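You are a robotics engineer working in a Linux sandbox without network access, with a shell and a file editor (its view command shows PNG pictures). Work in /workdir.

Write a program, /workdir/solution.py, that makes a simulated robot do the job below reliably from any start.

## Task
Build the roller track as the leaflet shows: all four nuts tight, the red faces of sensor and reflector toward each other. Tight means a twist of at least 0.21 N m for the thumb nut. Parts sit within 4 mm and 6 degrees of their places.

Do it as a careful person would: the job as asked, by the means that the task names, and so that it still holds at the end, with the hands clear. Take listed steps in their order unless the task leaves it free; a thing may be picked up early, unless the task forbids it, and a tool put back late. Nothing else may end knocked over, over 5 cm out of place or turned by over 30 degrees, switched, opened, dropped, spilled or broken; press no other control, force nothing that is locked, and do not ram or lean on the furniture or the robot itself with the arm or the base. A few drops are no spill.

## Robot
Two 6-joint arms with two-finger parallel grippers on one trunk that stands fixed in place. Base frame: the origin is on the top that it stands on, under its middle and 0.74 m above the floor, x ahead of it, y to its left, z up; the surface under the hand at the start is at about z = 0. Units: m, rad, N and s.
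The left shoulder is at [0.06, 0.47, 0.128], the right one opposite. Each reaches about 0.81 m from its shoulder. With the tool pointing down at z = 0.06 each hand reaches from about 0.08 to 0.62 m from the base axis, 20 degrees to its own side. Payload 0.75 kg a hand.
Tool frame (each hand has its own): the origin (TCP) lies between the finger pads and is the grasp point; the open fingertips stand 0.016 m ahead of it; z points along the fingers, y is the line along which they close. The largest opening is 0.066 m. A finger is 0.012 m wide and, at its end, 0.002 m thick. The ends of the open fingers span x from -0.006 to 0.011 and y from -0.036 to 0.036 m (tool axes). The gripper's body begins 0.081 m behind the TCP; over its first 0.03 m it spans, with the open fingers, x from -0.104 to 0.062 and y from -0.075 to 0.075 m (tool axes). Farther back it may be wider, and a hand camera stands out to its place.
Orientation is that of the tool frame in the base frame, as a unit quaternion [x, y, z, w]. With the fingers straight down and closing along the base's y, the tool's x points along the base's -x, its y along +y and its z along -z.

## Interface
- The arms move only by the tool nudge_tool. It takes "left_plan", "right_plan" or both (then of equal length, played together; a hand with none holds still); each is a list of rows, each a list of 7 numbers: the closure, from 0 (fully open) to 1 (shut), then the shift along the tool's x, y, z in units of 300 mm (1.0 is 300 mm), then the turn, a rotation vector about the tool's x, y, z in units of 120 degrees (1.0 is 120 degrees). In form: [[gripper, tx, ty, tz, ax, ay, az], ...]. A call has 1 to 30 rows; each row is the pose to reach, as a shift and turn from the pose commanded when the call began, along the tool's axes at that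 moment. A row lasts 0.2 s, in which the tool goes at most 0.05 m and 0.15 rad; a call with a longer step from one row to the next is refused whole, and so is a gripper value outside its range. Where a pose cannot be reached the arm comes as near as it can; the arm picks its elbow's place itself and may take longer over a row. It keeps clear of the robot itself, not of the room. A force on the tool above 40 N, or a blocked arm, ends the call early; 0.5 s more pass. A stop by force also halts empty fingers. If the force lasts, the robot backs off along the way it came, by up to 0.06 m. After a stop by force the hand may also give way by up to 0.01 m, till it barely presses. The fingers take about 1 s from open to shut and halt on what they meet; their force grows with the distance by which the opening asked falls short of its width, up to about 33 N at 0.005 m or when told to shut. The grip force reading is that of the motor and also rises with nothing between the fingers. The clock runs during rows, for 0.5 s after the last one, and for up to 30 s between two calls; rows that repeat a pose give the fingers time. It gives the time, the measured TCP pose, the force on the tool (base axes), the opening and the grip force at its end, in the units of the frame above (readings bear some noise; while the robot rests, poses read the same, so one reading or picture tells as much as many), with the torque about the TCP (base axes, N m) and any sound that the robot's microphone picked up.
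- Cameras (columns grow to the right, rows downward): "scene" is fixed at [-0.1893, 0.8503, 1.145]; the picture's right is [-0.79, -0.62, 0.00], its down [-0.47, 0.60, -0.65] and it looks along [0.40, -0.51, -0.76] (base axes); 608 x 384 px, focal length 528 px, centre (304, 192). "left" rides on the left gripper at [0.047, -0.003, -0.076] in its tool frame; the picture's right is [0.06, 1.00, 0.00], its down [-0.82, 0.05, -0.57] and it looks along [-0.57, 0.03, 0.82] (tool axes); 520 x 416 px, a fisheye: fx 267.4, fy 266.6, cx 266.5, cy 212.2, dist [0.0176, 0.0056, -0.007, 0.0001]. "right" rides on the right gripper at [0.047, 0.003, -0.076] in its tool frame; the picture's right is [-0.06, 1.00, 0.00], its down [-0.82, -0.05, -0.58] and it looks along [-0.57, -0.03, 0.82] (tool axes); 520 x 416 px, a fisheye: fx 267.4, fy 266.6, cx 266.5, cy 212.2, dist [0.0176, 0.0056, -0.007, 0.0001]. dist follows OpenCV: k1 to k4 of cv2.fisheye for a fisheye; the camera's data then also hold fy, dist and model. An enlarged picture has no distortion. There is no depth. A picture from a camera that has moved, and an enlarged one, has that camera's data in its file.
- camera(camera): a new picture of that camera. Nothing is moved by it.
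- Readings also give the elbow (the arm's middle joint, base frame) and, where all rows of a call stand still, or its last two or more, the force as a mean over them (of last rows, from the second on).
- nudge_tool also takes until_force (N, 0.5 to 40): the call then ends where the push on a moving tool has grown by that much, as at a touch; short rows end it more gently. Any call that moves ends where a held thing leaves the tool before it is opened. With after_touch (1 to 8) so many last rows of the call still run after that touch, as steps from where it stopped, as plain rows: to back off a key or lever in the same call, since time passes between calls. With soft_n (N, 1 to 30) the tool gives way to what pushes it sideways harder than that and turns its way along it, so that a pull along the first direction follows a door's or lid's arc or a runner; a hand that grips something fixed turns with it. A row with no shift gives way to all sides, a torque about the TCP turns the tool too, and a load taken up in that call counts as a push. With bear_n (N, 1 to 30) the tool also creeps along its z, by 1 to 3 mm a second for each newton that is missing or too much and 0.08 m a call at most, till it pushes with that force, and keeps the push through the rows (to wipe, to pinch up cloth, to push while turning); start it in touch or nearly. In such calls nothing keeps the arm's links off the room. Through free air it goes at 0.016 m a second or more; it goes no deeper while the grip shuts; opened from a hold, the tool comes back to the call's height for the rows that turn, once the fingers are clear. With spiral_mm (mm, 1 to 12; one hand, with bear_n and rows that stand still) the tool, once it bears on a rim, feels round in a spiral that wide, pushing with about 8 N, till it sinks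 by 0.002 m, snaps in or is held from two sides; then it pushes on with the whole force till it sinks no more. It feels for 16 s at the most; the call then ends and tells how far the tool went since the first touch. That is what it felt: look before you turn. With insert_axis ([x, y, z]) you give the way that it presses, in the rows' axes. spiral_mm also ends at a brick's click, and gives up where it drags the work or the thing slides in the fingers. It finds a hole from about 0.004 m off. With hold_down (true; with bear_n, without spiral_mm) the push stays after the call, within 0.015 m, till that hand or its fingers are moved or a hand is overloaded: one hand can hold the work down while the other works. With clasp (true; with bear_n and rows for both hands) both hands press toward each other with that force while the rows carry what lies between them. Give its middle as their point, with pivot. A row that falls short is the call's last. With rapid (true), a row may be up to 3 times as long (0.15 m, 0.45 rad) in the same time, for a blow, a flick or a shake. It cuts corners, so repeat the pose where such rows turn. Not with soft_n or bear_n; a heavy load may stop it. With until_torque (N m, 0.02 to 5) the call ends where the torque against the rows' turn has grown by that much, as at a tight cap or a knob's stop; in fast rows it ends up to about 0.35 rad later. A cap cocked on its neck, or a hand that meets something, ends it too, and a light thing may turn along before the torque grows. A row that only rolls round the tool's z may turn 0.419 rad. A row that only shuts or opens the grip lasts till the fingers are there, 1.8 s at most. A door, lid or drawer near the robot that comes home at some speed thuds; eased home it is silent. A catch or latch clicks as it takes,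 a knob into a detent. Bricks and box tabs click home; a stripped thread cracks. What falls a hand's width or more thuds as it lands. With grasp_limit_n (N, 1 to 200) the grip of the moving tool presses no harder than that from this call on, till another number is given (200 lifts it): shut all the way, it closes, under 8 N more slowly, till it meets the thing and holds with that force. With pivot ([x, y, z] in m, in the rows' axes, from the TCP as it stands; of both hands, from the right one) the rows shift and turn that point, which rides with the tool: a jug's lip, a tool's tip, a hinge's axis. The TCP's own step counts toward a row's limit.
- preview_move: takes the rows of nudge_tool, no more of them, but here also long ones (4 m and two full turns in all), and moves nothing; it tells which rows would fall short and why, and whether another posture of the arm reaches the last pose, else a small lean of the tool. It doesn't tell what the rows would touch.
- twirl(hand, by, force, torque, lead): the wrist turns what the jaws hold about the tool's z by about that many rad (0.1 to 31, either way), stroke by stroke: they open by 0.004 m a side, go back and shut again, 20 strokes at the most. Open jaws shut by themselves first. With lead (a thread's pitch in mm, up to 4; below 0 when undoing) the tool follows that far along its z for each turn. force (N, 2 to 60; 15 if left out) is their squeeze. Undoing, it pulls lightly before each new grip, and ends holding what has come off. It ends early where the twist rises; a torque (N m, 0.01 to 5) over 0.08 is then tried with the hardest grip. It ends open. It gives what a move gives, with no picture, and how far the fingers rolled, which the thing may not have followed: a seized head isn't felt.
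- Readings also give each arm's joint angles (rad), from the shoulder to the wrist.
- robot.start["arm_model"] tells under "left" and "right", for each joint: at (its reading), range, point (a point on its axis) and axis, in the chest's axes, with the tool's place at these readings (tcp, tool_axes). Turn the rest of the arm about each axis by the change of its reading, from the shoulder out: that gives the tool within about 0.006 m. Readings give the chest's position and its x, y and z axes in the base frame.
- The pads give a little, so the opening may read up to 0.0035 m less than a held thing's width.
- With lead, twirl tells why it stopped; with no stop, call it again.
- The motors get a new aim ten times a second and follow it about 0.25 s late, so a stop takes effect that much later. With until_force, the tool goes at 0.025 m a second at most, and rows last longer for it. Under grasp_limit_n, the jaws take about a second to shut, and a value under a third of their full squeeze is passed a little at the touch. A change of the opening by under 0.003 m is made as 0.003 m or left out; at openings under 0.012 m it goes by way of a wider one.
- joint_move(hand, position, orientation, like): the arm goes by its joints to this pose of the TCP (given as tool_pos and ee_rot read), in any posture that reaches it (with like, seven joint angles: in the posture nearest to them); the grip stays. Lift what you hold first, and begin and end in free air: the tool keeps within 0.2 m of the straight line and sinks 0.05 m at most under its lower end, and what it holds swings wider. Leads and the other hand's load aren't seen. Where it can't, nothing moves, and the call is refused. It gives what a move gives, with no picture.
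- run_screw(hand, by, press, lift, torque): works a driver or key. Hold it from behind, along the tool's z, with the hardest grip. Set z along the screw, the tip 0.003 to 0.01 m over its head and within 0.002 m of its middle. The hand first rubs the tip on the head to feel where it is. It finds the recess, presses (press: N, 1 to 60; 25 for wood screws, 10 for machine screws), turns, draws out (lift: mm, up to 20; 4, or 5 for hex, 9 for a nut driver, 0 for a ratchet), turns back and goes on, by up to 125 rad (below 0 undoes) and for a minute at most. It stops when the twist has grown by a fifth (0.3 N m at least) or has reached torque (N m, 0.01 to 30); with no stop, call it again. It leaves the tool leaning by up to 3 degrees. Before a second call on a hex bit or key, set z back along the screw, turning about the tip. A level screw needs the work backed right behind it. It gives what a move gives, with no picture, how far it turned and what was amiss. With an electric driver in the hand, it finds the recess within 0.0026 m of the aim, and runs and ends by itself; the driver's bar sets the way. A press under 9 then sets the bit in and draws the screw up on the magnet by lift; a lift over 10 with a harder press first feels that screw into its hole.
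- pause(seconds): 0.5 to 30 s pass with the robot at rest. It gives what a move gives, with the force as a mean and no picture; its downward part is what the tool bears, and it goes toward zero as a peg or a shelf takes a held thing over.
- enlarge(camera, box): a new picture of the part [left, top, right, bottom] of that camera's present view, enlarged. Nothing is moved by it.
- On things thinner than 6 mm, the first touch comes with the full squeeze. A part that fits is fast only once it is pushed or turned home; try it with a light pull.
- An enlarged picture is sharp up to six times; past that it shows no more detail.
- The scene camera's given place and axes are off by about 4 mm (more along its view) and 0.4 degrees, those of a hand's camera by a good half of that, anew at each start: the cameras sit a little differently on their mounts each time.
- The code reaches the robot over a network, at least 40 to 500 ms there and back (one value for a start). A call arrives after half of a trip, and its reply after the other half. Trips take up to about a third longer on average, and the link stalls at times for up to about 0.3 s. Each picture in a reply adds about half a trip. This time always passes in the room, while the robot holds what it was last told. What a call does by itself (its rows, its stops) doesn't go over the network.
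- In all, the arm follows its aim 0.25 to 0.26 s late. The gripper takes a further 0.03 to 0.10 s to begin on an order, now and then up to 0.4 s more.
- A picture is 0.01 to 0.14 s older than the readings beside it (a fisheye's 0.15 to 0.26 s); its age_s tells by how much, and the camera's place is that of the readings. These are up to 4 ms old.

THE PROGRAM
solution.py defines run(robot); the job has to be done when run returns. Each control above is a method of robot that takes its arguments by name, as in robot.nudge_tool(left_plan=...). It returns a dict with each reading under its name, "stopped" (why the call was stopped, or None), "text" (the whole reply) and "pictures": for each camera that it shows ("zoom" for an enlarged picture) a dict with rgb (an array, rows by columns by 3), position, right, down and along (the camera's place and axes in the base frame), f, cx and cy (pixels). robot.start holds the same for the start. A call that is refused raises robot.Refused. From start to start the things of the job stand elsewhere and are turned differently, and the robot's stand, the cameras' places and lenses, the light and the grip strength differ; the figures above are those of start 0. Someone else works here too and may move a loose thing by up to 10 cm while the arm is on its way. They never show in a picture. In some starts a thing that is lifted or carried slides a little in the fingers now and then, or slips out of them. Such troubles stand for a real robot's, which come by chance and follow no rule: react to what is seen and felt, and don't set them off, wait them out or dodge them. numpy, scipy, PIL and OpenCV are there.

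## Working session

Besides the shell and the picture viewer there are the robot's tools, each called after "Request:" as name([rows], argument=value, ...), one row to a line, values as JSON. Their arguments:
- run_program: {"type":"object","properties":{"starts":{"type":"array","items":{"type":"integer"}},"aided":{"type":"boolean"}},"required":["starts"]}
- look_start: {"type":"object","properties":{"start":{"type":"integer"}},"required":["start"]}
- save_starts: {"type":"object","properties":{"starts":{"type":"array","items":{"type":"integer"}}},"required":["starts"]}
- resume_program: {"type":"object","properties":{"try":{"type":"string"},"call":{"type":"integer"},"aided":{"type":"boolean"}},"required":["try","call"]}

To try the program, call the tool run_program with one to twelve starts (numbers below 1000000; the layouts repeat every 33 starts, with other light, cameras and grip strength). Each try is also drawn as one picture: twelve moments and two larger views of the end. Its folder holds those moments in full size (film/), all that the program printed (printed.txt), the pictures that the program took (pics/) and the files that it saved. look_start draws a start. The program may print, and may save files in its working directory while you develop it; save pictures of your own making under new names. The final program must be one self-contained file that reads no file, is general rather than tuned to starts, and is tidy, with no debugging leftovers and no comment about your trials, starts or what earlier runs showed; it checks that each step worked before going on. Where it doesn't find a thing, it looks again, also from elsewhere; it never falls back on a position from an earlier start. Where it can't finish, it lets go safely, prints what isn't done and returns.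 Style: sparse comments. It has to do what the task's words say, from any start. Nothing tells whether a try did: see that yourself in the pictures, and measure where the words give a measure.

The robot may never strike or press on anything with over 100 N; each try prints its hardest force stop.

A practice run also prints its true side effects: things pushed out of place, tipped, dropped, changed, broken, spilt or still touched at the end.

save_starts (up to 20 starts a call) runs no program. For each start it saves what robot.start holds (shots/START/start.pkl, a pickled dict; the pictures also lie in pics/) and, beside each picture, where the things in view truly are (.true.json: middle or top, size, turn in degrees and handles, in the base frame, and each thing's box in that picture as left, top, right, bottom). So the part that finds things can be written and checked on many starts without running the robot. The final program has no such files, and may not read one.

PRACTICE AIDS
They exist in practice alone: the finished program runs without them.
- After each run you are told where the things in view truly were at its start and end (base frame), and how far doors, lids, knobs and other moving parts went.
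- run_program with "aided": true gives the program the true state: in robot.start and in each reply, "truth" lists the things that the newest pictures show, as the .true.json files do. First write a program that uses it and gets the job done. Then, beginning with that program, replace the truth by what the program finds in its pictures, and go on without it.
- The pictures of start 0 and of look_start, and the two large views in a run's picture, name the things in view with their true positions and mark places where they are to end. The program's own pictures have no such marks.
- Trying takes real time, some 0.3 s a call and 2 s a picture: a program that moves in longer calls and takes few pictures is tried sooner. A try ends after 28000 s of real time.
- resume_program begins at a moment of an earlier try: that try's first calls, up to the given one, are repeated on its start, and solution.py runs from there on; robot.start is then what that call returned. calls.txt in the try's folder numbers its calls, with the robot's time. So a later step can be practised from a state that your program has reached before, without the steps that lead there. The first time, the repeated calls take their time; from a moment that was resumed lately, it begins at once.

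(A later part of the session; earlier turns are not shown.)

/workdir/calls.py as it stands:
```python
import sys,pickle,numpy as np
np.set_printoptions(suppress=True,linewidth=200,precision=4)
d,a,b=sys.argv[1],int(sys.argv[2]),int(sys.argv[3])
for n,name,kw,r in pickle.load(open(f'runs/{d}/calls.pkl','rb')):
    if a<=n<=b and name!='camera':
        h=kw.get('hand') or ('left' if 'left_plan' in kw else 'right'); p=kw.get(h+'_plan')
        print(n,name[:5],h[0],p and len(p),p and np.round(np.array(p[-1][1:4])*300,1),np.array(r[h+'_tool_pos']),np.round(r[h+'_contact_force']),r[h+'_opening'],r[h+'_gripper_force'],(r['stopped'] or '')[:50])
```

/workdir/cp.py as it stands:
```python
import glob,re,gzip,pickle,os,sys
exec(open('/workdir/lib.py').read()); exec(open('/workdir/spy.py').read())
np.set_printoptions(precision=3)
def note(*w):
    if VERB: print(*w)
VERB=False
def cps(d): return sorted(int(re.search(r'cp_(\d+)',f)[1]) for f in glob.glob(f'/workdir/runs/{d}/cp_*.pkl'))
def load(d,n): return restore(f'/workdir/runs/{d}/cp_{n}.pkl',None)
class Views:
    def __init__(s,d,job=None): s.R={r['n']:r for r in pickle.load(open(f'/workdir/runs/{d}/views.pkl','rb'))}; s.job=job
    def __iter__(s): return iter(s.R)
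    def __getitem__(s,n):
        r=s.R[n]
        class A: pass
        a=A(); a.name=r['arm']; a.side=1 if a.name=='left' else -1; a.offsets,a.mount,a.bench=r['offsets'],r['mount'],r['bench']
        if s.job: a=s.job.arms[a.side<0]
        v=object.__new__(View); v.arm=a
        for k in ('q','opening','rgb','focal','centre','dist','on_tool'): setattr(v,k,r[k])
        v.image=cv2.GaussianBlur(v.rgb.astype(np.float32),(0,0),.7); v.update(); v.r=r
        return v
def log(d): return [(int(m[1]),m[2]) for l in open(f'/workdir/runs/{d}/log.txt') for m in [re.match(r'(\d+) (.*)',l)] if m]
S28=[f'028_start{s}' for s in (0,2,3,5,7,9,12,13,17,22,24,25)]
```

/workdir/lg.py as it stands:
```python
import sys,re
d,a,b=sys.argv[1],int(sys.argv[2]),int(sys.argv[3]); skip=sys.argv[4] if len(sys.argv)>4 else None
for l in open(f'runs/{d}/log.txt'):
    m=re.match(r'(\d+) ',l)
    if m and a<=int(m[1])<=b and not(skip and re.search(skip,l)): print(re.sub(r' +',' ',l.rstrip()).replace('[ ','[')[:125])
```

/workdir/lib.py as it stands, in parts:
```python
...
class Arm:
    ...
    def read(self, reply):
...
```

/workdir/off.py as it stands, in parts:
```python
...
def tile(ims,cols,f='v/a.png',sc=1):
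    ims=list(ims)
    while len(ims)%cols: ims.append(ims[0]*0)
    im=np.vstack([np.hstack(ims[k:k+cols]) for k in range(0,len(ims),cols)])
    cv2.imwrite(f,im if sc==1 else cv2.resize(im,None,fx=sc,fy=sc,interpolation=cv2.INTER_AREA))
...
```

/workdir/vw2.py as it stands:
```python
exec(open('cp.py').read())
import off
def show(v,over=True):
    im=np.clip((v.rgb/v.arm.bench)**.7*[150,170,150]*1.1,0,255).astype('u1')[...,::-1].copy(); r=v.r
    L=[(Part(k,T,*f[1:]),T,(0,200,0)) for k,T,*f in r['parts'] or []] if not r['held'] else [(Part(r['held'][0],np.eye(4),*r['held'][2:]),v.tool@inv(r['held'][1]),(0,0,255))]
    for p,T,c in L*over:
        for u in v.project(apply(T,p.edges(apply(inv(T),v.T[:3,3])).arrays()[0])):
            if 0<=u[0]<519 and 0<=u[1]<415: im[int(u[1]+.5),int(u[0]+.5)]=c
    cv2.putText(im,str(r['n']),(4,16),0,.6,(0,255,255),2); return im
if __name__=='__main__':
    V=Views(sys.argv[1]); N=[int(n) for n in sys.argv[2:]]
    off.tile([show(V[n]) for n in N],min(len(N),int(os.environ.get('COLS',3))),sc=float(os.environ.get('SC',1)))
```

Request:
run_program(starts=[58,59,60,61,62,63,64,66,67,68,69,70])

```text
start 58: the program ran to its end; ended at 2545 s after 1252 calls; force stops 0; side effects: none; picture: runs/045_start58/film.png
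truly, at the start (base frame, m): slotted rail middle [0.386, 0.154, 0.02], turned -2.0 degrees; guide strip middle [0.38, 0.249, 0.008], turned 0.0 degrees; slotted rail middle [0.373, 0.2, 0.02], turned 2.0 degrees; guide strip middle [0.624, 0.282, 0.008], turned -74.0 degrees; plain roller middle [0.185, -0.245, 0.014], turned 46.0 degrees; plain roller middle [0.333, -0.524, 0.024], turned -90.0 degrees; plain roller middle [0.392, -0.061, 0.026], turned -161.0 degrees; brake roller middle [0.333, -0.38, 0.024], turned -90.0 degrees; plain roller middle [0.333, -0.428, 0.024], turned -90.0 degrees; light sensor middle [0.399, 0.303, 0.038], turned 175.0 degrees; reflector middle [0.541, 0.348, 0.038], turned -122.0 degrees; end stop middle [0.172, 0.283, 0.031], turned 140.0 degrees; thumb nut middle [0.581, -0.578, 0.009], turned -143.0 degrees; thumb nut middle [0.544, -0.43, 0.009], turned -96.0 degrees; thumb nut middle [0.484, -0.492, 0.009], turned -108.0 degrees; thumb nut middle [0.349, -0.598, 0.009], turned -178.0 degrees
truly, at the end (base frame, m): slotted rail middle [0.438, -0.052, 0.032], turned -90.0 degrees; guide strip middle [0.438, -0.053, 0.06], turned -90.0 degrees; slotted rail middle [0.262, -0.053, 0.032], turned 90.0 degrees; guide strip middle [0.262, -0.053, 0.06], turned -90.0 degrees; plain roller middle [0.35, -0.053, 0.042], turned -90.0 degrees; plain roller middle [0.35, -0.004, 0.042], turned -90.0 degrees; plain roller middle [0.35, 0.043, 0.042], turned -90.0 degrees; brake roller middle [0.349, -0.1, 0.042], turned -90.0 degrees; plain roller middle [0.349, -0.148, 0.042], turned -90.0 degrees; light sensor middle [0.438, -0.23, 0.05], turned -90.0 degrees; reflector middle [0.262, -0.231, 0.05], turned -89.0 degrees; end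 stop middle [0.35, -0.26, 0.043], turned 90.0 degrees; thumb nut middle [0.262, -0.178, 0.077], turned -108.0 degrees; thumb nut middle [0.438, -0.177, 0.077], turned 17.0 degrees; thumb nut middle [0.438, 0.073, 0.077], turned -19.0 degrees; thumb nut middle [0.262, 0.073, 0.077], turned -105.0 degrees
[] 0
calls 1252 pics 220 t 2544.8 real 2483 cpu 222

start 59: the program ran to its end; ended at 2801 s after 1125 calls; force stops 0; side effects: none; picture: runs/045_start59/film.png
truly, at the start (base frame, m): slotted rail middle [0.301, 0.172, 0.02], turned -5.0 degrees; guide strip middle [0.33, 0.299, 0.008], turned 0.0 degrees; slotted rail middle [0.295, 0.254, 0.02], turned 3.0 degrees; guide strip middle [0.32, 0.339, 0.008], turned 2.0 degrees; plain roller middle [0.264, -0.412, 0.024], turned -84.0 degrees; plain roller middle [0.213, -0.57, 0.014], turned -89.0 degrees; plain roller middle [0.158, -0.241, 0.015], turned -90.0 degrees; brake roller middle [0.502, -0.52, 0.014], turned -109.0 degrees; plain roller middle [0.292, -0.065, 0.026], turned -159.0 degrees; light sensor middle [0.496, 0.499, 0.038], turned -145.0 degrees; reflector middle [0.574, 0.268, 0.038], turned 114.0 degrees; end stop middle [0.337, 0.413, 0.031], turned -87.0 degrees; thumb nut middle [0.424, -0.108, 0.009], turned -92.0 degrees; thumb nut middle [0.424, -0.194, 0.009], turned -103.0 degrees; thumb nut middle [0.552, -0.355, 0.009], turned -108.0 degrees; thumb nut middle [0.438, -0.301, 0.009], turned 90.0 degrees
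truly, at the end (base frame, m): slotted rail middle [0.212, -0.003, 0.032], turned 90.0 degrees; guide strip middle [0.388, -0.003, 0.06], turned 90.0 degrees; slotted rail middle [0.388, -0.003, 0.032], turned 90.0 degrees; guide strip middle [0.212, -0.003, 0.06], turned -90.0 degrees; plain roller middle [0.299, 0.046, 0.042], turned -90.0 degrees; plain roller middle [0.301, -0.098, 0.042], turned -90.0 degrees; plain roller middle [0.299, -0.003, 0.042], turned -90.0 degrees; brake roller middle [0.299, -0.051, 0.042], turned -90.0 degrees; plain roller middle [0.301, 0.094, 0.042], turned 90.0 degrees; light sensor middle [0.388, -0.181, 0.05], turned -90.0 degrees; reflector middle [0.212, -0.18, 0.05], turned -90.0 degrees; end stop middle [0.3, -0.209, 0.043], turned -90.0 degrees; thumb nut middle [0.388, 0.123, 0.077], turned -135.0 degrees; thumb nut middle [0.212, -0.127, 0.077], turned 132.0 degrees; thumb nut middle [0.212, 0.123, 0.077], turned 135.0 degrees; thumb nut middle [0.388, -0.127, 0.077], turned -46.0 degrees
[] 1
calls 1125 pics 213 t 2800.7 real 2473 cpu 191

start 60: the program ran to its end; ended at 2550 s after 1259 calls; force stops 0; side effects: none; picture: runs/045_start60/film.png
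truly, at the start (base frame, m): slotted rail middle [0.38, 0.195, 0.02], turned 0.0 degrees; guide strip middle [0.398, 0.306, 0.008], turned -1.0 degrees; slotted rail middle [0.329, 0.258, 0.02], turned 178.0 degrees; guide strip middle [0.383, 0.358, 0.008], turned -4.0 degrees; plain roller middle [0.292, -0.403, 0.024], turned -91.0 degrees; plain roller middle [0.279, -0.561, 0.014], turned 65.0 degrees; plain roller middle [0.249, 0.036, 0.026], turned -33.0 degrees; brake roller middle [0.362, -0.04, 0.026], turned -11.0 degrees; plain roller middle [0.293, -0.355, 0.024], turned -91.0 degrees; light sensor middle [0.117, 0.047, 0.038], turned 135.0 degrees; reflector middle [0.543, 0.43, 0.038], turned 7.0 degrees; end stop middle [0.269, 0.451, 0.031], turned -76.0 degrees; thumb nut middle [0.426, -0.248, 0.009], turned 0.0 degrees; thumb nut middle [0.572, -0.519, 0.009], turned 133.0 degrees; thumb nut middle [0.511, -0.523, 0.009], turned 34.0 degrees; thumb nut middle [0.417, -0.508, 0.009], turned 81.0 degrees
truly, at the end (base frame, m): slotted rail middle [0.262, -0.003, 0.032], turned -90.0 degrees; guide strip middle [0.262, -0.003, 0.06], turned -90.0 degrees; slotted rail middle [0.438, -0.003, 0.032], turned 90.0 degrees; guide strip middle [0.438, -0.003, 0.06], turned 90.0 degrees; plain roller middle [0.349, 0.045, 0.042], turned -90.0 degrees; plain roller middle [0.35, -0.003, 0.042], turned 90.0 degrees; plain roller middle [0.349, 0.093, 0.042], turned 90.0 degrees; brake roller middle [0.348, -0.05, 0.042], turned -90.0 degrees; plain roller middle [0.35, -0.098, 0.042], turned -90.0 degrees; light sensor middle [0.438, -0.18, 0.05], turned -90.0 degrees; reflector middle [0.262, -0.181, 0.05], turned -90.0 degrees; end stop middle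 [0.35, -0.209, 0.043], turned -90.0 degrees; thumb nut middle [0.262, -0.127, 0.077], turned -106.0 degrees; thumb nut middle [0.262, 0.123, 0.077], turned 14.0 degrees; thumb nut middle [0.438, -0.127, 0.077], turned 13.0 degrees; thumb nut middle [0.438, 0.123, 0.077], turned 12.0 degrees
[] 1
calls 1259 pics 226 t 2549.6 real 2359 cpu 206

start 61: the program ran to its end; ended at 2690 s after 1255 calls; force stops 0; side effects: none; picture: runs/045_start61/film.png
truly, at the start (base frame, m): slotted rail middle [0.511, 0.307, 0.02], turned 179.0 degrees; guide strip middle [0.478, 0.4, 0.008], turned -1.0 degrees; slotted rail middle [0.173, -0.005, 0.02], turned -66.0 degrees; guide strip middle [0.369, 0.466, 0.008], turned -9.0 degrees; plain roller middle [0.319, -0.319, 0.024], turned -91.0 degrees; plain roller middle [0.278, -0.46, 0.014], turned 64.0 degrees; plain roller middle [0.322, -0.175, 0.024], turned -91.0 degrees; brake roller middle [0.415, 0.005, 0.026], turned -39.0 degrees; plain roller middle [0.32, -0.271, 0.024], turned -91.0 degrees; light sensor middle [0.46, 0.535, 0.038], turned 70.0 degrees; reflector middle [0.539, 0.546, 0.038], turned -105.0 degrees; end stop middle [0.2, 0.294, 0.031], turned 83.0 degrees; thumb nut middle [0.535, -0.187, 0.009], turned 42.0 degrees; thumb nut middle [0.567, -0.337, 0.009], turned -47.0 degrees; thumb nut middle [0.603, -0.232, 0.009], turned 63.0 degrees; thumb nut middle [0.461, -0.333, 0.009], turned 54.0 degrees
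truly, at the end (base frame, m): slotted rail middle [0.262, 0.097, 0.032], turned 90.0 degrees; guide strip middle [0.262, 0.098, 0.06], turned -90.0 degrees; slotted rail middle [0.438, 0.097, 0.032], turned -90.0 degrees; guide strip middle [0.438, 0.097, 0.06], turned 90.0 degrees; plain roller middle [0.35, 0.001, 0.042], turned -90.0 degrees; plain roller middle [0.351, 0.144, 0.042], turned -90.0 degrees; plain roller middle [0.35, 0.194, 0.042], turned -90.0 degrees; brake roller middle [0.35, 0.05, 0.042], turned 90.0 degrees; plain roller middle [0.35, 0.097, 0.042], turned -90.0 degrees; light sensor middle [0.438, -0.081, 0.05], turned -90.0 degrees; reflector middle [0.262, -0.081, 0.05], turned -91.0 degrees; end stop middle [0.35, -0.11, 0.043], turned -90.0 degrees; thumb nut middle [0.262, 0.223, 0.077], turned -16.0 degrees; thumb nut middle [0.438, -0.027, 0.077], turned 8.0 degrees; thumb nut middle [0.262, -0.028, 0.077], turned 15.0 degrees; thumb nut middle [0.438, 0.223, 0.077], turned -18.0 degrees
[] 0
calls 1255 pics 238 t 2690.1 real 2532 cpu 258

start 62: the program ran to its end; ended at 2723 s after 1124 calls; force stops 0; side effects: none; picture: runs/045_start62/film.png
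truly, at the start (base frame, m): slotted rail middle [0.149, 0.106, 0.02], turned 97.0 degrees; guide strip middle [0.374, 0.238, 0.008], turned 2.0 degrees; slotted rail middle [0.351, 0.151, 0.02], turned 9.0 degrees; guide strip middle [0.206, 0.301, 0.008], turned 174.0 degrees; plain roller middle [0.347, -0.623, 0.014], turned -73.0 degrees; plain roller middle [0.481, -0.401, 0.014], turned -6.0 degrees; plain roller middle [0.438, -0.038, 0.026], turned -150.0 degrees; brake roller middle [0.21, -0.303, 0.014], turned 84.0 degrees; plain roller middle [0.326, -0.443, 0.024], turned -86.0 degrees; light sensor middle [0.47, 0.371, 0.038], turned -81.0 degrees; reflector middle [0.396, 0.302, 0.038], turned 136.0 degrees; end stop middle [0.609, 0.28, 0.031], turned -33.0 degrees; thumb nut middle [0.218, -0.052, 0.009], turned 125.0 degrees; thumb nut middle [0.675, -0.415, 0.009], turned -72.0 degrees; thumb nut middle [0.475, -0.249, 0.009], turned 122.0 degrees; thumb nut middle [0.573, -0.416, 0.009], turned 41.0 degrees
truly, at the end (base frame, m): slotted rail middle [0.438, -0.053, 0.032], turned 90.0 degrees; guide strip middle [0.438, -0.053, 0.06], turned 90.0 degrees; slotted rail middle [0.262, -0.052, 0.032], turned 90.0 degrees; guide strip middle [0.262, -0.052, 0.06], turned -90.0 degrees; plain roller middle [0.35, -0.148, 0.042], turned -90.0 degrees; plain roller middle [0.35, -0.004, 0.042], turned -90.0 degrees; plain roller middle [0.35, 0.043, 0.042], turned -90.0 degrees; brake roller middle [0.35, -0.101, 0.042], turned -90.0 degrees; plain roller middle [0.349, -0.052, 0.042], turned -90.0 degrees; light sensor middle [0.438, -0.23, 0.05], turned -90.0 degrees; reflector middle [0.262, -0.231, 0.05], turned -90.0 degrees; end stop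 middle [0.35, -0.259, 0.043], turned -90.0 degrees; thumb nut middle [0.438, 0.073, 0.077], turned 100.0 degrees; thumb nut middle [0.262, -0.177, 0.077], turned -18.0 degrees; thumb nut middle [0.262, 0.073, 0.077], turned -59.0 degrees; thumb nut middle [0.438, -0.177, 0.077], turned -37.0 degrees
[] 1
calls 1124 pics 215 t 2723.3 real 2372 cpu 207

start 63: the program ran to its end; ended at 2961 s after 1351 calls; force stops 0; side effects: none; picture: runs/045_start63/film.png
truly, at the start (base frame, m): slotted rail middle [0.231, 0.068, 0.02], turned -88.0 degrees; guide strip middle [0.547, 0.413, 0.008], turned 89.0 degrees; slotted rail middle [0.366, 0.246, 0.02], turned 0.0 degrees; guide strip middle [0.376, 0.344, 0.008], turned 3.0 degrees; plain roller middle [0.486, -0.435, 0.014], turned -2.0 degrees; plain roller middle [0.341, -0.457, 0.024], turned -95.0 degrees; plain roller middle [0.357, -0.266, 0.024], turned -95.0 degrees; brake roller middle [0.353, -0.314, 0.024], turned -95.0 degrees; plain roller middle [0.361, -0.129, 0.026], turned -62.0 degrees; light sensor middle [0.314, 0.195, 0.038], turned 13.0 degrees; reflector middle [0.431, 0.168, 0.038], turned 63.0 degrees; end stop middle [0.376, 0.407, 0.031], turned -72.0 degrees; thumb nut middle [0.57, -0.383, 0.009], turned -80.0 degrees; thumb nut middle [0.295, -0.539, 0.009], turned -156.0 degrees; thumb nut middle [0.476, -0.586, 0.009], turned -94.0 degrees; thumb nut middle [0.57, -0.305, 0.009], turned 115.0 degrees
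truly, at the end (base frame, m): slotted rail middle [0.438, -0.002, 0.032], turned 90.0 degrees; guide strip middle [0.262, -0.002, 0.06], turned -90.0 degrees; slotted rail middle [0.262, -0.003, 0.032], turned 90.0 degrees; guide strip middle [0.438, -0.003, 0.06], turned 90.0 degrees; plain roller middle [0.349, -0.098, 0.042], turned -90.0 degrees; plain roller middle [0.349, 0.046, 0.042], turned -90.0 degrees; plain roller middle [0.35, -0.002, 0.042], turned -90.0 degrees; brake roller middle [0.349, -0.05, 0.042], turned -90.0 degrees; plain roller middle [0.349, 0.094, 0.042], turned 90.0 degrees; light sensor middle [0.438, -0.18, 0.05], turned -90.0 degrees; reflector middle [0.262, -0.18, 0.05], turned -89.0 degrees; end stop middle [0.35, -0.209, 0.043], turned -90.0 degrees; thumb nut middle [0.438, -0.128, 0.077], turned -79.0 degrees; thumb nut middle [0.438, 0.122, 0.077], turned -164.0 degrees; thumb nut middle [0.262, 0.122, 0.077], turned 151.0 degrees; thumb nut middle [0.262, -0.127, 0.077], turned 75.0 degrees
[] 2
calls 1351 pics 237 t 2960.7 real 2699 cpu 268

start 64: the program ran to its end; ended at 2790 s after 1169 calls; force stops 0; side effects: none; picture: runs/045_start64/film.png
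truly, at the start (base frame, m): slotted rail middle [0.38, 0.245, 0.02], turned 0.0 degrees; guide strip middle [0.362, 0.368, 0.008], turned 0.0 degrees; slotted rail middle [0.527, 0.306, 0.02], turned 176.0 degrees; guide strip middle [0.38, 0.401, 0.008], turned 0.0 degrees; plain roller middle [0.322, -0.546, 0.014], turned 132.0 degrees; plain roller middle [0.532, -0.473, 0.014], turned 3.0 degrees; plain roller middle [0.379, -0.105, 0.026], turned 154.0 degrees; brake roller middle [0.333, -0.28, 0.024], turned -90.0 degrees; plain roller middle [0.333, -0.328, 0.024], turned -90.0 degrees; light sensor middle [0.401, 0.495, 0.038], turned -120.0 degrees; reflector middle [0.488, 0.517, 0.038], turned -46.0 degrees; end stop middle [0.224, 0.442, 0.031], turned -88.0 degrees; thumb nut middle [0.485, -0.126, 0.009], turned 87.0 degrees; thumb nut middle [0.476, -0.42, 0.009], turned 162.0 degrees; thumb nut middle [0.549, -0.319, 0.009], turned 92.0 degrees; thumb nut middle [0.404, -0.501, 0.009], turned 90.0 degrees
truly, at the end (base frame, m): slotted rail middle [0.438, 0.048, 0.032], turned -90.0 degrees; guide strip middle [0.438, 0.047, 0.06], turned 90.0 degrees; slotted rail middle [0.262, 0.047, 0.032], turned 90.0 degrees; guide strip middle [0.262, 0.047, 0.06], turned -90.0 degrees; plain roller middle [0.349, -0.049, 0.042], turned -90.0 degrees; plain roller middle [0.349, 0.048, 0.042], turned -90.0 degrees; plain roller middle [0.35, 0.143, 0.042], turned 90.0 degrees; brake roller middle [0.348, 0.0, 0.042], turned -90.0 degrees; plain roller middle [0.35, 0.095, 0.042], turned -90.0 degrees; light sensor middle [0.438, -0.131, 0.05], turned -90.0 degrees; reflector middle [0.262, -0.131, 0.05], turned -90.0 degrees; end stop middle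 [0.35, -0.159, 0.043], turned -90.0 degrees; thumb nut middle [0.262, -0.077, 0.077], turned 12.0 degrees; thumb nut middle [0.438, 0.173, 0.077], turned 103.0 degrees; thumb nut middle [0.438, -0.077, 0.077], turned 134.0 degrees; thumb nut middle [0.262, 0.173, 0.077], turned 42.0 degrees
[] 0
calls 1169 pics 229 t 2790.3 real 2479 cpu 224

start 66: the program ran to its end; ended at 2425 s after 1136 calls; force stops 0; side effects: none; picture: runs/045_start66/film.png
truly, at the start (base frame, m): slotted rail middle [0.329, 0.251, 0.02], turned 0.0 degrees; guide strip middle [0.36, 0.35, 0.008], turned 2.0 degrees; slotted rail middle [0.344, 0.287, 0.02], turned 1.0 degrees; guide strip middle [0.323, 0.411, 0.008], turned 6.0 degrees; plain roller middle [0.26, -0.35, 0.024], turned -96.0 degrees; plain roller middle [0.377, -0.509, 0.014], turned 81.0 degrees; plain roller middle [0.105, 0.031, 0.014], turned 171.0 degrees; brake roller middle [0.271, -0.254, 0.024], turned -96.0 degrees; plain roller middle [0.266, -0.302, 0.024], turned -96.0 degrees; light sensor middle [0.492, 0.506, 0.038], turned 142.0 degrees; reflector middle [0.491, 0.145, 0.038], turned 67.0 degrees; end stop middle [0.316, 0.468, 0.031], turned 98.0 degrees; thumb nut middle [0.441, -0.339, 0.009], turned -122.0 degrees; thumb nut middle [0.437, -0.201, 0.009], turned 154.0 degrees; thumb nut middle [0.481, -0.417, 0.009], turned 19.0 degrees; thumb nut middle [0.562, -0.423, 0.009], turned -162.0 degrees
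truly, at the end (base frame, m): slotted rail middle [0.438, 0.047, 0.032], turned 90.0 degrees; guide strip middle [0.438, 0.047, 0.06], turned 90.0 degrees; slotted rail middle [0.262, 0.047, 0.032], turned -90.0 degrees; guide strip middle [0.262, 0.047, 0.06], turned -90.0 degrees; plain roller middle [0.349, 0.048, 0.042], turned -90.0 degrees; plain roller middle [0.349, -0.048, 0.042], turned 90.0 degrees; plain roller middle [0.35, 0.143, 0.042], turned 90.0 degrees; brake roller middle [0.348, 0.0, 0.042], turned 90.0 degrees; plain roller middle [0.35, 0.095, 0.042], turned 90.0 degrees; light sensor middle [0.438, -0.13, 0.05], turned -89.0 degrees; reflector middle [0.262, -0.131, 0.05], turned -89.0 degrees; end stop middle [0.35, -0.159, 0.043], turned 90.0 degrees; thumb nut middle [0.438, -0.077, 0.077], turned -108.0 degrees; thumb nut middle [0.262, 0.173, 0.077], turned 104.0 degrees; thumb nut middle [0.438, 0.173, 0.077], turned -76.0 degrees; thumb nut middle [0.262, -0.077, 0.077], turned 127.0 degrees
[] 1
calls 1136 pics 224 t 2425.1 real 2369 cpu 240

start 67: the program ran to its end; ended at 2970 s after 1484 calls; force stops 0; side effects: none; picture: runs/045_start67/film.png
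truly, at the start (base frame, m): slotted rail middle [0.271, 0.139, 0.02], turned -2.0 degrees; guide strip middle [0.351, 0.253, 0.008], turned -2.0 degrees; slotted rail middle [0.363, 0.202, 0.02], turned 5.0 degrees; guide strip middle [0.331, 0.301, 0.008], turned 1.0 degrees; plain roller middle [0.296, -0.468, 0.024], turned -78.0 degrees; plain roller middle [0.27, -0.642, 0.014], turned 111.0 degrees; plain roller middle [0.266, -0.328, 0.024], turned -78.0 degrees; brake roller middle [0.276, -0.375, 0.024], turned -78.0 degrees; plain roller middle [0.35, -0.14, 0.026], turned -12.0 degrees; light sensor middle [0.505, 0.375, 0.038], turned 34.0 degrees; reflector middle [0.554, 0.199, 0.038], turned 177.0 degrees; end stop middle [0.316, 0.366, 0.031], turned -89.0 degrees; thumb nut middle [0.451, -0.597, 0.009], turned -157.0 degrees; thumb nut middle [0.441, -0.299, 0.009], turned -15.0 degrees; thumb nut middle [0.544, -0.455, 0.009], turned -90.0 degrees; thumb nut middle [0.49, -0.399, 0.009], turned -32.0 degrees
truly, at the end (base frame, m): slotted rail middle [0.438, -0.052, 0.032], turned -90.0 degrees; guide strip middle [0.262, -0.053, 0.06], turned -90.0 degrees; slotted rail middle [0.262, -0.053, 0.032], turned 90.0 degrees; guide strip middle [0.438, -0.052, 0.06], turned 90.0 degrees; plain roller middle [0.349, -0.053, 0.042], turned -90.0 degrees; plain roller middle [0.35, -0.149, 0.042], turned 90.0 degrees; plain roller middle [0.348, -0.004, 0.042], turned -90.0 degrees; brake roller middle [0.348, -0.1, 0.042], turned -90.0 degrees; plain roller middle [0.35, 0.044, 0.042], turned 90.0 degrees; light sensor middle [0.438, -0.23, 0.05], turned -90.0 degrees; reflector middle [0.262, -0.231, 0.05], turned -89.0 degrees; end stop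 middle [0.35, -0.259, 0.043], turned -90.0 degrees; thumb nut middle [0.262, -0.178, 0.077], turned -167.0 degrees; thumb nut middle [0.438, -0.178, 0.077], turned -107.0 degrees; thumb nut middle [0.262, 0.072, 0.077], turned 46.0 degrees; thumb nut middle [0.438, 0.073, 0.077], turned -20.0 degrees
[] 1
calls 1484 pics 222 t 2969.5 real 2660 cpu 218

start 68: the program ran to its end; ended at 2371 s after 858 calls; force stops 0; side effects: none; picture: runs/045_start68/film.png
truly, at the start (base frame, m): slotted rail middle [0.387, 0.307, 0.02], turned 1.0 degrees; guide strip middle [0.359, 0.39, 0.008], turned 1.0 degrees; slotted rail middle [0.418, 0.348, 0.02], turned 0.0 degrees; guide strip middle [0.347, 0.446, 0.008], turned -5.0 degrees; plain roller middle [0.371, 0.037, 0.026], turned -48.0 degrees; plain roller middle [0.297, -0.394, 0.024], turned -98.0 degrees; plain roller middle [0.237, -0.119, 0.025], turned -69.0 degrees; brake roller middle [0.316, -0.251, 0.024], turned -98.0 degrees; plain roller middle [0.31, -0.298, 0.024], turned -98.0 degrees; light sensor middle [0.324, 0.509, 0.038], turned 146.0 degrees; reflector middle [0.62, 0.411, 0.038], turned 106.0 degrees; end stop middle [0.376, 0.562, 0.031], turned 92.0 degrees; thumb nut middle [0.526, -0.409, 0.009], turned -160.0 degrees; thumb nut middle [0.609, -0.251, 0.009], turned -8.0 degrees; thumb nut middle [0.475, -0.22, 0.009], turned -11.0 degrees; leaflet middle [0.604, 0.062, 0.133], turned -91.0 degrees
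truly, at the end (base frame, m): slotted rail middle [0.438, 0.097, 0.032], turned -90.0 degrees; guide strip middle [0.359, 0.39, 0.008], turned 1.0 degrees; slotted rail middle [0.262, 0.097, 0.032], turned -90.0 degrees; guide strip middle [0.347, 0.446, 0.008], turned -5.0 degrees; plain roller middle [0.349, 0.145, 0.042], turned -90.0 degrees; plain roller middle [0.35, 0.097, 0.042], turned 90.0 degrees; plain roller middle [0.35, 0.193, 0.042], turned -90.0 degrees; brake roller middle [0.349, 0.049, 0.042], turned 90.0 degrees; plain roller middle [0.313, -0.299, 0.032], turned -97.0 degrees; light sensor middle [0.324, 0.509, 0.038], turned 146.0 degrees; reflector middle [0.62, 0.411, 0.038], turned 106.0 degrees; end stop middle [0.376, 0.562, 0.031], turned 92.0 degrees; thumb nut middle [0.526, -0.409, 0.009], turned -160.0 degrees; thumb nut middle [0.609, -0.251, 0.009], turned -8.0 degrees; thumb nut middle [0.475, -0.22, 0.009], turned -11.0 degrees; thumb nut middle [0.552, -0.311, 0.009], turned 107.0 degrees
EXC Failed('a roller was not in sight')
['roller 5', 'far strip', 'near strip', 'nut 1', 'nut 2', 'nut 3', 'nut 4', 'end stop', 'sensor', 'reflector'] 9
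calls 858 pics 332 t 2370.7 real 2432 cpu 580

start 69: the program ran to its end; ended at 2872 s after 1244 calls; force stops 0; side effects: none; picture: runs/045_start69/film.png
truly, at the start (base frame, m): slotted rail middle [0.22, -0.011, 0.02], turned 94.0 degrees; guide strip middle [0.38, 0.249, 0.008], turned 0.0 degrees; slotted rail middle [0.38, 0.197, 0.02], turned 0.0 degrees; guide strip middle [0.38, 0.301, 0.008], turned 0.0 degrees; plain roller middle [0.351, -0.343, 0.02], turned -52.0 degrees; plain roller middle [0.299, -0.593, 0.017], turned -32.0 degrees; plain roller middle [0.339, -0.156, 0.026], turned -39.0 degrees; brake roller middle [0.542, -0.522, 0.014], turned -172.0 degrees; plain roller middle [0.333, -0.428, 0.024], turned -90.0 degrees; light sensor middle [0.471, 0.16, 0.038], turned -18.0 degrees; reflector middle [0.37, 0.339, 0.038], turned 178.0 degrees; end stop middle [0.559, 0.429, 0.031], turned 61.0 degrees; thumb nut middle [0.477, -0.027, 0.009], turned 25.0 degrees; thumb nut middle [0.479, -0.331, 0.009], turned -15.0 degrees; thumb nut middle [0.478, -0.19, 0.009], turned 53.0 degrees; thumb nut middle [0.537, -0.334, 0.009], turned -66.0 degrees
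truly, at the end (base frame, m): slotted rail middle [0.438, -0.052, 0.032], turned 90.0 degrees; guide strip middle [0.262, -0.052, 0.06], turned 90.0 degrees; slotted rail middle [0.262, -0.053, 0.032], turned 90.0 degrees; guide strip middle [0.438, -0.053, 0.06], turned 90.0 degrees; plain roller middle [0.348, -0.052, 0.042], turned -90.0 degrees; plain roller middle [0.349, -0.004, 0.042], turned -90.0 degrees; plain roller middle [0.349, 0.043, 0.042], turned 90.0 degrees; brake roller middle [0.349, -0.1, 0.042], turned 90.0 degrees; plain roller middle [0.35, -0.148, 0.042], turned -90.0 degrees; light sensor middle [0.438, -0.23, 0.05], turned -90.0 degrees; reflector middle [0.262, -0.231, 0.05], turned -90.0 degrees; end stop middle [0.35, -0.259, 0.043], turned -90.0 degrees; thumb nut middle [0.438, 0.072, 0.077], turned 46.0 degrees; thumb nut middle [0.438, -0.178, 0.077], turned 132.0 degrees; thumb nut middle [0.262, -0.178, 0.077], turned -46.0 degrees; thumb nut middle [0.262, 0.072, 0.077], turned -136.0 degrees
[] 0
calls 1244 pics 219 t 2872.1 real 2510 cpu 207

start 70: the program ran to its end; ended at 2790 s after 1118 calls; force stops 0; side effects: none; picture: runs/045_start70/film.png
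truly, at the start (base frame, m): slotted rail middle [0.255, 0.174, 0.02], turned -4.0 degrees; guide strip middle [0.209, 0.274, 0.008], turned -8.0 degrees; slotted rail middle [0.505, 0.454, 0.02], turned 3.0 degrees; guide strip middle [0.519, 0.311, 0.008], turned -11.0 degrees; plain roller middle [0.339, -0.055, 0.026], turned -114.0 degrees; plain roller middle [0.298, -0.46, 0.024], turned -91.0 degrees; plain roller middle [0.199, 0.007, 0.026], turned -9.0 degrees; brake roller middle [0.299, -0.316, 0.024], turned -91.0 degrees; plain roller middle [0.58, -0.518, 0.014], turned -21.0 degrees; light sensor middle [0.282, 0.373, 0.038], turned 9.0 degrees; reflector middle [0.489, 0.23, 0.038], turned 153.0 degrees; end stop middle [0.53, 0.395, 0.031], turned 71.0 degrees; thumb nut middle [0.528, -0.319, 0.009], turned -94.0 degrees; thumb nut middle [0.397, -0.577, 0.009], turned 142.0 degrees; thumb nut middle [0.315, -0.58, 0.009], turned 27.0 degrees; thumb nut middle [0.48, -0.406, 0.009], turned 53.0 degrees
truly, at the end (base frame, m): slotted rail middle [0.388, -0.002, 0.032], turned -90.0 degrees; guide strip middle [0.212, -0.002, 0.06], turned 90.0 degrees; slotted rail middle [0.212, -0.003, 0.032], turned 90.0 degrees; guide strip middle [0.388, -0.003, 0.06], turned -90.0 degrees; plain roller middle [0.301, 0.094, 0.042], turned 90.0 degrees; plain roller middle [0.3, -0.002, 0.042], turned -90.0 degrees; plain roller middle [0.3, 0.046, 0.042], turned 90.0 degrees; brake roller middle [0.3, -0.05, 0.042], turned -90.0 degrees; plain roller middle [0.3, -0.098, 0.042], turned -90.0 degrees; light sensor middle [0.388, -0.181, 0.05], turned -90.0 degrees; reflector middle [0.212, -0.181, 0.05], turned -90.0 degrees; end stop middle [0.3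, -0.21, 0.043], turned -90.0 degrees; thumb nut middle [0.212, -0.128, 0.077], turned 134.0 degrees; thumb nut middle [0.212, 0.123, 0.077], turned 45.0 degrees; thumb nut middle [0.388, -0.128, 0.077], turned 14.0 degrees; thumb nut middle [0.388, 0.123, 0.077], turned 44.0 degrees
[] 0
calls 1118 pics 217 t 2789.7 real 2535 cpu 212
```

```bash
cd /workdir; grep "FAILED\|!" runs/045*/log.txt | cut -c1-150; grep -n "==" runs/045_start68/log.txt | tail -8
```

```text
runs/045_start58/log.txt:502 ! nudge_tool stopped in row 3 (left hand): the torque grew by the amount asked; the commanded pose is now the measured on
runs/045_start58/log.txt:553 ! nudge_tool stopped in row 4 (left hand): the torque grew by the amount asked; the commanded pose is now the measured on
runs/045_start58/log.txt:584 ! nudge_tool stopped in row 4 (left hand): the torque grew by the amount asked; the commanded pose is now the measured on
runs/045_start58/log.txt:615 ! nudge_tool stopped in row 3 (left hand): the torque grew by the amount asked; the commanded pose is now the measured on
runs/045_start58/log.txt:766 ! nudge_tool stopped in row 15 (right hand): the torque grew by the amount asked; the commanded pose is now the measured 
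runs/045_start59/log.txt:280 FAILED the right arm fell short
runs/045_start59/log.txt:1062 ! nudge_tool stopped in row 2 (right hand): it sank and bears again, or is held from two sides; the commanded pose is no
runs/045_start60/log.txt:226 ! nudge_tool stopped in row 4 (right hand): the held thing left the tool; the commanded pose is now the measured one
runs/045_start60/log.txt:226 FAILED the right arm was stopped: stopped in row 4 (right hand): the held thing left the tool; the commanded pose is now 
runs/045_start60/log.txt:497 ! nudge_tool stopped in row 5 (left hand): the torque grew by the amount asked; the commanded pose is now the measured on
runs/045_start60/log.txt:549 ! nudge_tool stopped in row 18 (left hand): the torque grew by the amount asked; the commanded pose is now the measured o
runs/045_start60/log.txt:665 ! nudge_tool stopped in row 19 (right hand): the torque grew by the amount asked; the commanded pose is now the measured 
runs/045_start60/log.txt:720 ! nudge_tool stopped in row 20 (right hand): the torque grew by the amount asked; the commanded pose is now the measured 
runs/045_start60/log.txt:849 ! nudge_tool stopped in row 15 (left hand): the torque grew by the amount asked; the commanded pose is now the measured o
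runs/045_start61/log.txt:708 ! nudge_tool stopped in row 3 (right hand): the torque grew by the amount asked; the commanded pose is now the measured o
runs/045_start61/log.txt:1238 ! nudge_tool stopped in row 2 (left hand): it sank and bears again, or is held from two sides; the commanded pose is now
runs/045_start62/log.txt:432 ! nudge_tool stopped in row 25 (left hand): the torque grew by the amount asked; the commanded pose is now the measured o
runs/045_start62/log.txt:1048 FAILED the reflector is not where it should be
runs/045_start63/log.txt:85 ! nudge_tool stopped in row 5 (right hand): the held thing left the tool; the commanded pose is now the measured one
runs/045_start63/log.txt:85 FAILED the right arm was stopped: stopped in row 5 (right hand): the held thing left the tool; the commanded pose is now t
runs/045_start63/log.txt:197 FAILED the roller is not where it should be
runs/045_start63/log.txt:519 ! nudge_tool stopped in row 15 (left hand): the torque grew by the amount asked; the commanded pose is now the measured o
runs/045_start63/log.txt:546 ! nudge_tool stopped in row 19 (left hand): the torque grew by the amount asked; the commanded pose is now the measured o
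runs/045_start63/log.txt:585 ! nudge_tool stopped in row 14 (left hand): the torque grew by the amount asked; the commanded pose is now the measured o
runs/045_start63/log.txt:624 ! nudge_tool stopped in row 14 (left hand): the torque grew by the amount asked; the commanded pose is now the measured o
runs/045_start63/log.txt:651 ! nudge_tool stopped in row 19 (left hand): the torque grew by the amount asked; the commanded pose is now the measured o
runs/045_start63/log.txt:740 ! nudge_tool stopped in row 19 (right hand): the torque grew by the amount asked; the commanded pose is now the measured 
runs/045_start63/log.txt:927 ! nudge_tool stopped in row 17 (left hand): the torque grew by the amount asked; the commanded pose is now the measured o
runs/045_start64/log.txt:957 ! nudge_tool stopped in row 1 (left hand): the held thing left the tool; the commanded pose is now the measured one
runs/045_start66/log.txt:391 FAILED the nut is not where it should be
runs/045_start67/log.txt:160 ! nudge_tool stopped in row 4 (left hand): the held thing left the tool; the commanded pose is now the measured one
runs/045_start67/log.txt:160 FAILED the left arm was stopped: stopped in row 4 (left hand): the held thing left the tool; the commanded pose is now th
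runs/045_start67/log.txt:522 ! nudge_tool stopped in row 4 (left hand): the torque grew by the amount asked; the commanded pose is now the measured on
runs/045_start67/log.txt:552 ! nudge_tool stopped in row 4 (left hand): the torque grew by the amount asked; the commanded pose is now the measured on
runs/045_start67/log.txt:590 ! nudge_tool stopped in row 4 (left hand): the torque grew by the amount asked; the commanded pose is now the measured on
runs/045_start67/log.txt:620 ! nudge_tool stopped in row 3 (left hand): the torque grew by the amount asked; the commanded pose is now the measured on
runs/045_start67/log.txt:658 ! nudge_tool stopped in row 4 (left hand): the torque grew by the amount asked; the commanded pose is now the measured on
runs/045_start67/log.txt:688 ! nudge_tool stopped in row 3 (left hand): the torque grew by the amount asked; the commanded pose is now the measured on
runs/045_start67/log.txt:718 ! nudge_tool stopped in row 8 (left hand): the torque grew by the amount asked; the commanded pose is now the measured on
runs/045_start67/log.txt:813 ! nudge_tool stopped in row 11 (right hand): the torque grew by the amount asked; the commanded pose is now the measured 
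runs/045_start67/log.txt:868 ! nudge_tool stopped in row 14 (right hand): the torque grew by the amount asked; the commanded pose is now the measured 
runs/045_start67/log.txt:899 ! nudge_tool stopped in row 11 (right hand): the torque grew by the amount asked; the commanded pose is now the measured 
runs/045_start67/log.txt:930 ! nudge_tool stopped in row 10 (right hand): the torque grew by the amount asked; the commanded pose is now the measured 
runs/045_start67/log.txt:1123 ! nudge_tool stopped in row 16 (right hand): the torque grew by the amount asked; the commanded pose is now the measured
runs/045_start67/log.txt:1154 ! nudge_tool stopped in row 17 (right hand): the torque grew by the amount asked; the commanded pose is now the measured
runs/045_start67/log.txt:1199 ! nudge_tool stopped in row 28 (right hand): the torque grew by the amount asked; the commanded pose is now the measured
runs/045_start68/log.txt:223 ! nudge_tool stopped in row 4 (right hand): the held thing left the tool; the commanded pose is now the measured one
runs/045_start68/log.txt:223 FAILED the right arm was stopped: stopped in row 4 (right hand): the held thing left the tool; the commanded pose is now 
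runs/045_start68/log.txt:449 FAILED a roller was not in sight
runs/045_start68/log.txt:501 FAILED a roller was not in sight
runs/045_start68/log.txt:548 FAILED a roller was not in sight
runs/045_start68/log.txt:617 FAILED a roller was not in sight
runs/045_start68/log.txt:675 FAILED a roller was not in sight
runs/045_start68/log.txt:735 FAILED a roller was not in sight
runs/045_start68/log.txt:788 FAILED a roller was not in sight
runs/045_start68/log.txt:856 FAILED a roller was not in sight
runs/045_start69/log.txt:459 ! nudge_tool stopped in row 3 (left hand): the torque grew by the amount asked; the commanded pose is now the measured on
runs/045_start69/log.txt:511 ! nudge_tool stopped in row 3 (left hand): the torque grew by the amount asked; the commanded pose is now the measured on
runs/045_start69/log.txt:554 ! nudge_tool stopped in row 4 (left hand): the torque grew by the amount asked; the commanded pose is now the measured on
runs/045_start69/log.txt:632 ! nudge_tool stopped in row 9 (right hand): the torque grew by the amount asked; the commanded pose is now the measured o
runs/045_start69/log.txt:804 ! nudge_tool stopped in row 14 (left hand): the torque grew by the amount asked; the commanded pose is now the measured o
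runs/045_start69/log.txt:1123 ! nudge_tool stopped in row 2 (right hand): the force on the tool changed by as much as was asked; the commanded pose no
44:95 == left rail -> far rail 0.8 tilt 8
66:128 == left rail -> near rail 0.0 tilt 0
88:158 == left roller -> roller 1 0.4 tilt 0
108:185 == left roller -> roller 2 0.6 tilt 8
128:212 == right roller -> [ 0.177 -0.004] 3.2 tilt 0
148:304 == right roller -> [ 0.177 -0.004] 3.3 tilt 8
157:325 == left roller -> roller 3 0.4 tilt 0
177:353 == right brake roller -> roller 4 1.4 tilt 16
```

```bash
cd /workdir; python lg.py 045_start68 212 304 | cut -c1-190;  python lg.py 045_start68 383 505 | cut -c1-190; python lg.py 045_start59 262 300 | cut -c1-190; python lg.py 045_start64 945 965 | cut -c1-190
```

```text
212 confirm roller 76 0.58 0.59 False [-0.7 -0.5 -0.7 -0.1 -9.2 -2.8]
212 == right roller -> [0.177 -0.004] 3.2 tilt 0
217 refine roller 60 0.51 0.67 [-0.1 -0.7 -0.6 -0.1 17.2 14.7]
219 refine roller 86 0.68 0.68 [-0.4 0.3 0.4 0.1 3.2 1.5]
219 joint [-0.1 -0. 0.3 0. 5.5 -0.2] 10.7
222 grip [-2.2 0.9 2. -1.6 -2.3 -7.9] [-2.2 1. 2.4 -0.5 -1.5 -8.7] 0.0274
223 ! nudge_tool stopped in row 4 (right hand): the held thing left the tool; the commanded pose is now the measured one
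223 FAILED the right arm was stopped: stopped in row 4 (right hand): the held thing left the tool; the commanded pose is now 
232 candidates roller 0:0.58(0.498,-0.082,0.014) 0:0.44(0.257,-0.069,0.054) 0:0.42(0.309,-0.301,0.024) 0:0.40(0.309,-0.301,0.
236 candidates roller 0:0.37(0.477,0.036,0.049) 0:0.34(0.466,0.030,0.056) 0:0.21(0.476,0.020,0.048) 0:0.20(0.482,-0.009,0.048
240 candidates roller 0:0.29(0.258,-0.055,0.056) 0:0.25(0.279,0.027,0.057) 0:0.25(0.255,-0.054,0.056) 0:0.24(0.282,0.045,0.05
244 candidates roller 0:0.36(0.321,-0.329,0.020) 0:0.35(0.383,-0.337,0.020) 0:0.29(0.309,-0.297,0.024) 0:0.26(0.304,-0.293,0.
248 candidates roller 0:0.47(0.356,0.036,0.030) 0:0.46(0.383,-0.337,0.020) 0:0.40(0.221,-0.315,0.034) 0:0.40(0.311,-0.296,0.0
253 candidates roller 0:0.35(0.347,0.101,0.057) 0:0.35(0.344,0.098,0.052) 0:0.22(0.328,0.037,0.050) 0:0.19(0.322,0.099,0.053)
259 candidates roller raised 0:0.28(0.430,0.220,0.041) 0:0.26(0.426,0.062,0.041) 0:0.26(0.486,0.191,0.015) 0:0.26(0.477,0.035
274 candidates roller 0:0.39(0.311,-0.296,0.025) 0:0.38(0.309,-0.301,0.024) 0:0.37(0.227,-0.319,0.031) 0:0.33(0.458,0.817,0.0
278 candidates roller 0:0.19(0.459,0.820,0.014) 0:0.12(0.501,0.876,0.014) 0:0.11(0.463,0.819,0.014) 0:0.11(0.457,0.831,0.014)
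282 candidates roller 0:0.34(0.260,0.724,0.014) 0:0.21(0.270,0.827,0.015) 0:0.21(0.267,0.841,0.014) 0:0.15(0.260,0.773,0.014)
299 candidates roller 0:0.39(0.384,-0.339,0.020) 0:0.36(0.310,-0.296,0.025) 0:0.30(0.634,0.881,0.014) 0:0.28(0.227,-0.319,0.0
304 candidates roller 0:0.29(0.635,0.883,0.014) 0:0.24(0.636,0.877,0.014) 0:0.23(0.641,0.867,0.014) 0:0.17(0.533,0.891,0.014)
304 candidates roller 0:0.39(0.384,-0.339,0.020) 0:0.36(0.310,-0.296,0.025) 0:0.30(0.634,0.881,0.014) 0:0.28(0.227,-0.319,0.0
304 == right roller -> [0.177 -0.004] 3.3 tilt 8
384 confirm brake roller 76 0.99 0.99 False [-0.7 0.1 -1. 0. 5.1 2. ]
391 candidates roller raised 0:0.47(0.279,0.163,0.040) 0:0.44(0.427,0.160,0.039) 0:0.44(0.277,0.163,0.038) 0:0.35(0.454,-0.05
396 candidates roller raised 0:0.46(0.423,-0.036,0.042) 0:0.43(0.434,-0.036,0.040) 0:0.43(0.429,-0.034,0.042) 0:0.25(0.468,-0
401 candidates roller raised 0:0.52(0.444,0.124,0.041) 0:0.48(0.446,0.122,0.038) 0:0.48(0.429,0.173,0.042) 0:0.42(0.435,0.100
417 candidates roller 0:0.54(0.272,0.833,0.014) 0:0.46(0.309,-0.298,0.025) 0:0.42(0.309,-0.299,0.025) 0:0.35(0.264,0.835,0.01
422 candidates roller 0:0.22(0.262,0.810,0.014) 0:0.11(0.247,0.800,0.014) 0:0.10(0.260,0.845,0.014) 0:0.10(0.256,0.807,0.014)
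427 candidates roller 0:0.37(0.312,-0.297,0.025) 0:0.28(0.305,-0.301,0.025) 0:0.25(0.229,-0.245,0.034) 0:0.20(0.337,-0.356,0.
432 candidates roller 0:0.23(0.639,0.885,0.014) 0:0.17(0.645,0.866,0.014) 0:0.16(0.518,0.871,0.014) 0:0.15(0.637,0.895,0.014)
449 candidates roller 0:0.43(0.309,-0.301,0.025) 0:0.35(0.306,-0.297,0.024) 0:0.30(0.634,0.882,0.014) 0:0.28(0.269,0.833,0.01
449 candidates roller 0:0.43(0.309,-0.301,0.025) 0:0.35(0.306,-0.297,0.024) 0:0.30(0.634,0.882,0.014) 0:0.28(0.269,0.833,0.01
449 FAILED a roller was not in sight
456 candidates roller raised 0:0.38(0.423,-0.024,0.052) 0:0.37(0.275,0.162,0.040) 0:0.30(0.315,0.162,0.039) 0:0.28(0.430,0.17
461 candidates roller raised 0:0.33(0.407,-0.032,0.043) 0:0.29(0.371,-0.026,0.041) 0:0.28(0.421,-0.036,0.043) 0:0.26(0.424,-0
477 candidates roller 0:0.63(0.309,-0.301,0.024)
481 candidates roller 0:0.38(0.219,-0.322,0.035) 0:0.36(0.309,-0.299,0.024) 0:0.29(0.310,-0.293,0.024) 0:0.26(0.314,-0.262,0.
497 candidates roller 0:0.41(0.310,-0.298,0.024) 0:0.39(0.310,-0.296,0.024) 0:0.31(0.399,-0.246,0.026) 0:0.30(0.271,0.835,0.0
501 candidates roller 0:0.14(0.253,0.710,0.014) 0:0.11(0.252,0.766,0.014) 0:0.09(0.256,0.766,0.014) 0:0.08(0.273,0.814,0.014)
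501 candidates roller 0:0.41(0.310,-0.298,0.024) 0:0.39(0.310,-0.296,0.024) 0:0.31(0.399,-0.246,0.026) 0:0.30(0.271,0.835,0.0
501 FAILED a roller was not in sight
263 above [-0.1 1.2 2.8 -0.1 1.5 2.6]
265 in hand brake roller 70 0.73 [-0.2 0.4 -0.4 -0. -1.2 0.4]
265 plate 13 0.08 [0. 0. -0.1]
265 level 0.007 [-1.1 0.6 -0.1 -1.1 0.7 -0.7] [1. 2.8 3.2]
267 in hand brake roller 69 0.74 [0.1 0. -0.2 0. -2.2 0.6]
267 plate 8 0.0 [0. -0. 0.]
267 level 0.017 [0.3 0.9 0.2 0.3 0.4 0.1] [1.4 3.9 2.5]
269 in hand brake roller 69 0.73 [-0.3 0. -0.4 -0. -3.3 0.8]
269 plate 7 0.04 [-0. 0. -0.]
269 level 0.08 [-0.1 0.6 1.3 -0.1 0.5 1.4] [1.4 2.5 4. ]
273 confirm brake roller 76 0.91 0.91 False [0.5 -0. -1.2 -0. 3.7 2.7]
273 == right roller -> roller 5 0.4 tilt 0
275 refine roller 62 0.53 0.61 [1.4 -1.7 0.3 -0.1 -10.5 17.7]
278 refine roller 84 0.54 0.59 [-0.8 -1.2 0.6 -0.2 -4.4 3.2]
278 joint [0. 0.1 0.2 -0. 2.1 0.2] 0.9
280 FAILED the right arm fell short
284 == right roller -> roller 5 0.4 tilt 0
287 refine roller 62 0.51 0.58 [-0.9 -0. -0.7 -0. -1.9 2.6]
289 refine roller 85 0.59 0.59 [-0.4 -0.2 0.4 -0. 4.2 -4. ]
289 joint [0. 0. -0.2 0. 2.4 0.7] 0.3
292 grip [-0. -0. 0.6 -1.2 -0.9 -0.2] [-0.3 -0. 0.8 -0.6 -2.1 -1. ] 0.0274
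295 in hand roller 71 0.81 [0.2 0.1 0.6 -0. -6.3 1.6]
300 in hand roller 70 0.7 [0.1 0.2 0.3 -0. -11.3 1.5]
300 plate 26 0.64 [0.3 -0.7 0.1]
946 turned 36.03264770958265
949 screw left tilt 0 span 2.8
952 refine nut 55 0.86 0.86 [-1.3 0. 1.6 -0. 0.2 279.1]
957 ! nudge_tool stopped in row 1 (left hand): the held thing left the tool; the commanded pose is now the measured one
957 pull [0. 38. -3.]
957 stroke 0.04 0.0 0.0 [9.4 -6.4 6.8] [-0.5 -1.2 11.2]
963 pull [0. 27. 42. 51.]
963 stroke 0.06 0.42 0.03 [-2.8 1.4 5. ] [-0.4 1. -2.4]
965 turned 36.16386175875677
```

```bash
cd /workdir; python - <<'E'
exec(open('vw2.py').read().split("if __name__")[0])
V=Views('045_start68')
print([n for n in V if 215<n<260 or 420<n<485])
off.tile([show(V[n],n<222) for n in (219,242,244,425,427,479)],3,sc=1.0)
E
python calls.py 045_start59 277 283 | cut -c1-200
```

```text
[217, 219, 230, 232, 234, 236, 238, 240, 242, 244, 246, 248, 251, 253, 255, 257, 259, 422, 425, 427, 430, 432, 435, 437, 440, 442, 444, 446, 449, 452, 454, 456, 459, 461, 463, 465, 468, 470, 472, 474, 477, 479, 481, 483]
277 nudge r 6 [ 2.3  5.9 79.9] [ 0.1885 -0.5691  0.0616] [2. 0. 5.] 0.0518 0.1 
279 nudge r 3 [ 3.4 -0.7 11.4] [ 0.187  -0.5687  0.057 ] [-0.  1.  4.] 0.0398 0.0 
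280 nudge r 6 [ 1.2  0.5 36.7] [ 0.1869 -0.5694  0.0509] [ 1. -1.  5.] 0.0398 0.1 
281 nudge r 4 [ -2.9  -3.3 -25.3] [ 0.186  -0.5697  0.0696] [ 1. -0. -7.] 0.0398 0.0 
282 nudge r 4 [  0.7   0.1 -19.2] [ 0.185  -0.5689  0.0891] [ 0. -1. -8.] 0.0398 0.1 
283 nudge r 4 [  1.2   0.4 -19.6] [ 0.1839 -0.5683  0.109 ] [ 1.  1. -7.] 0.0398 0.1 
```

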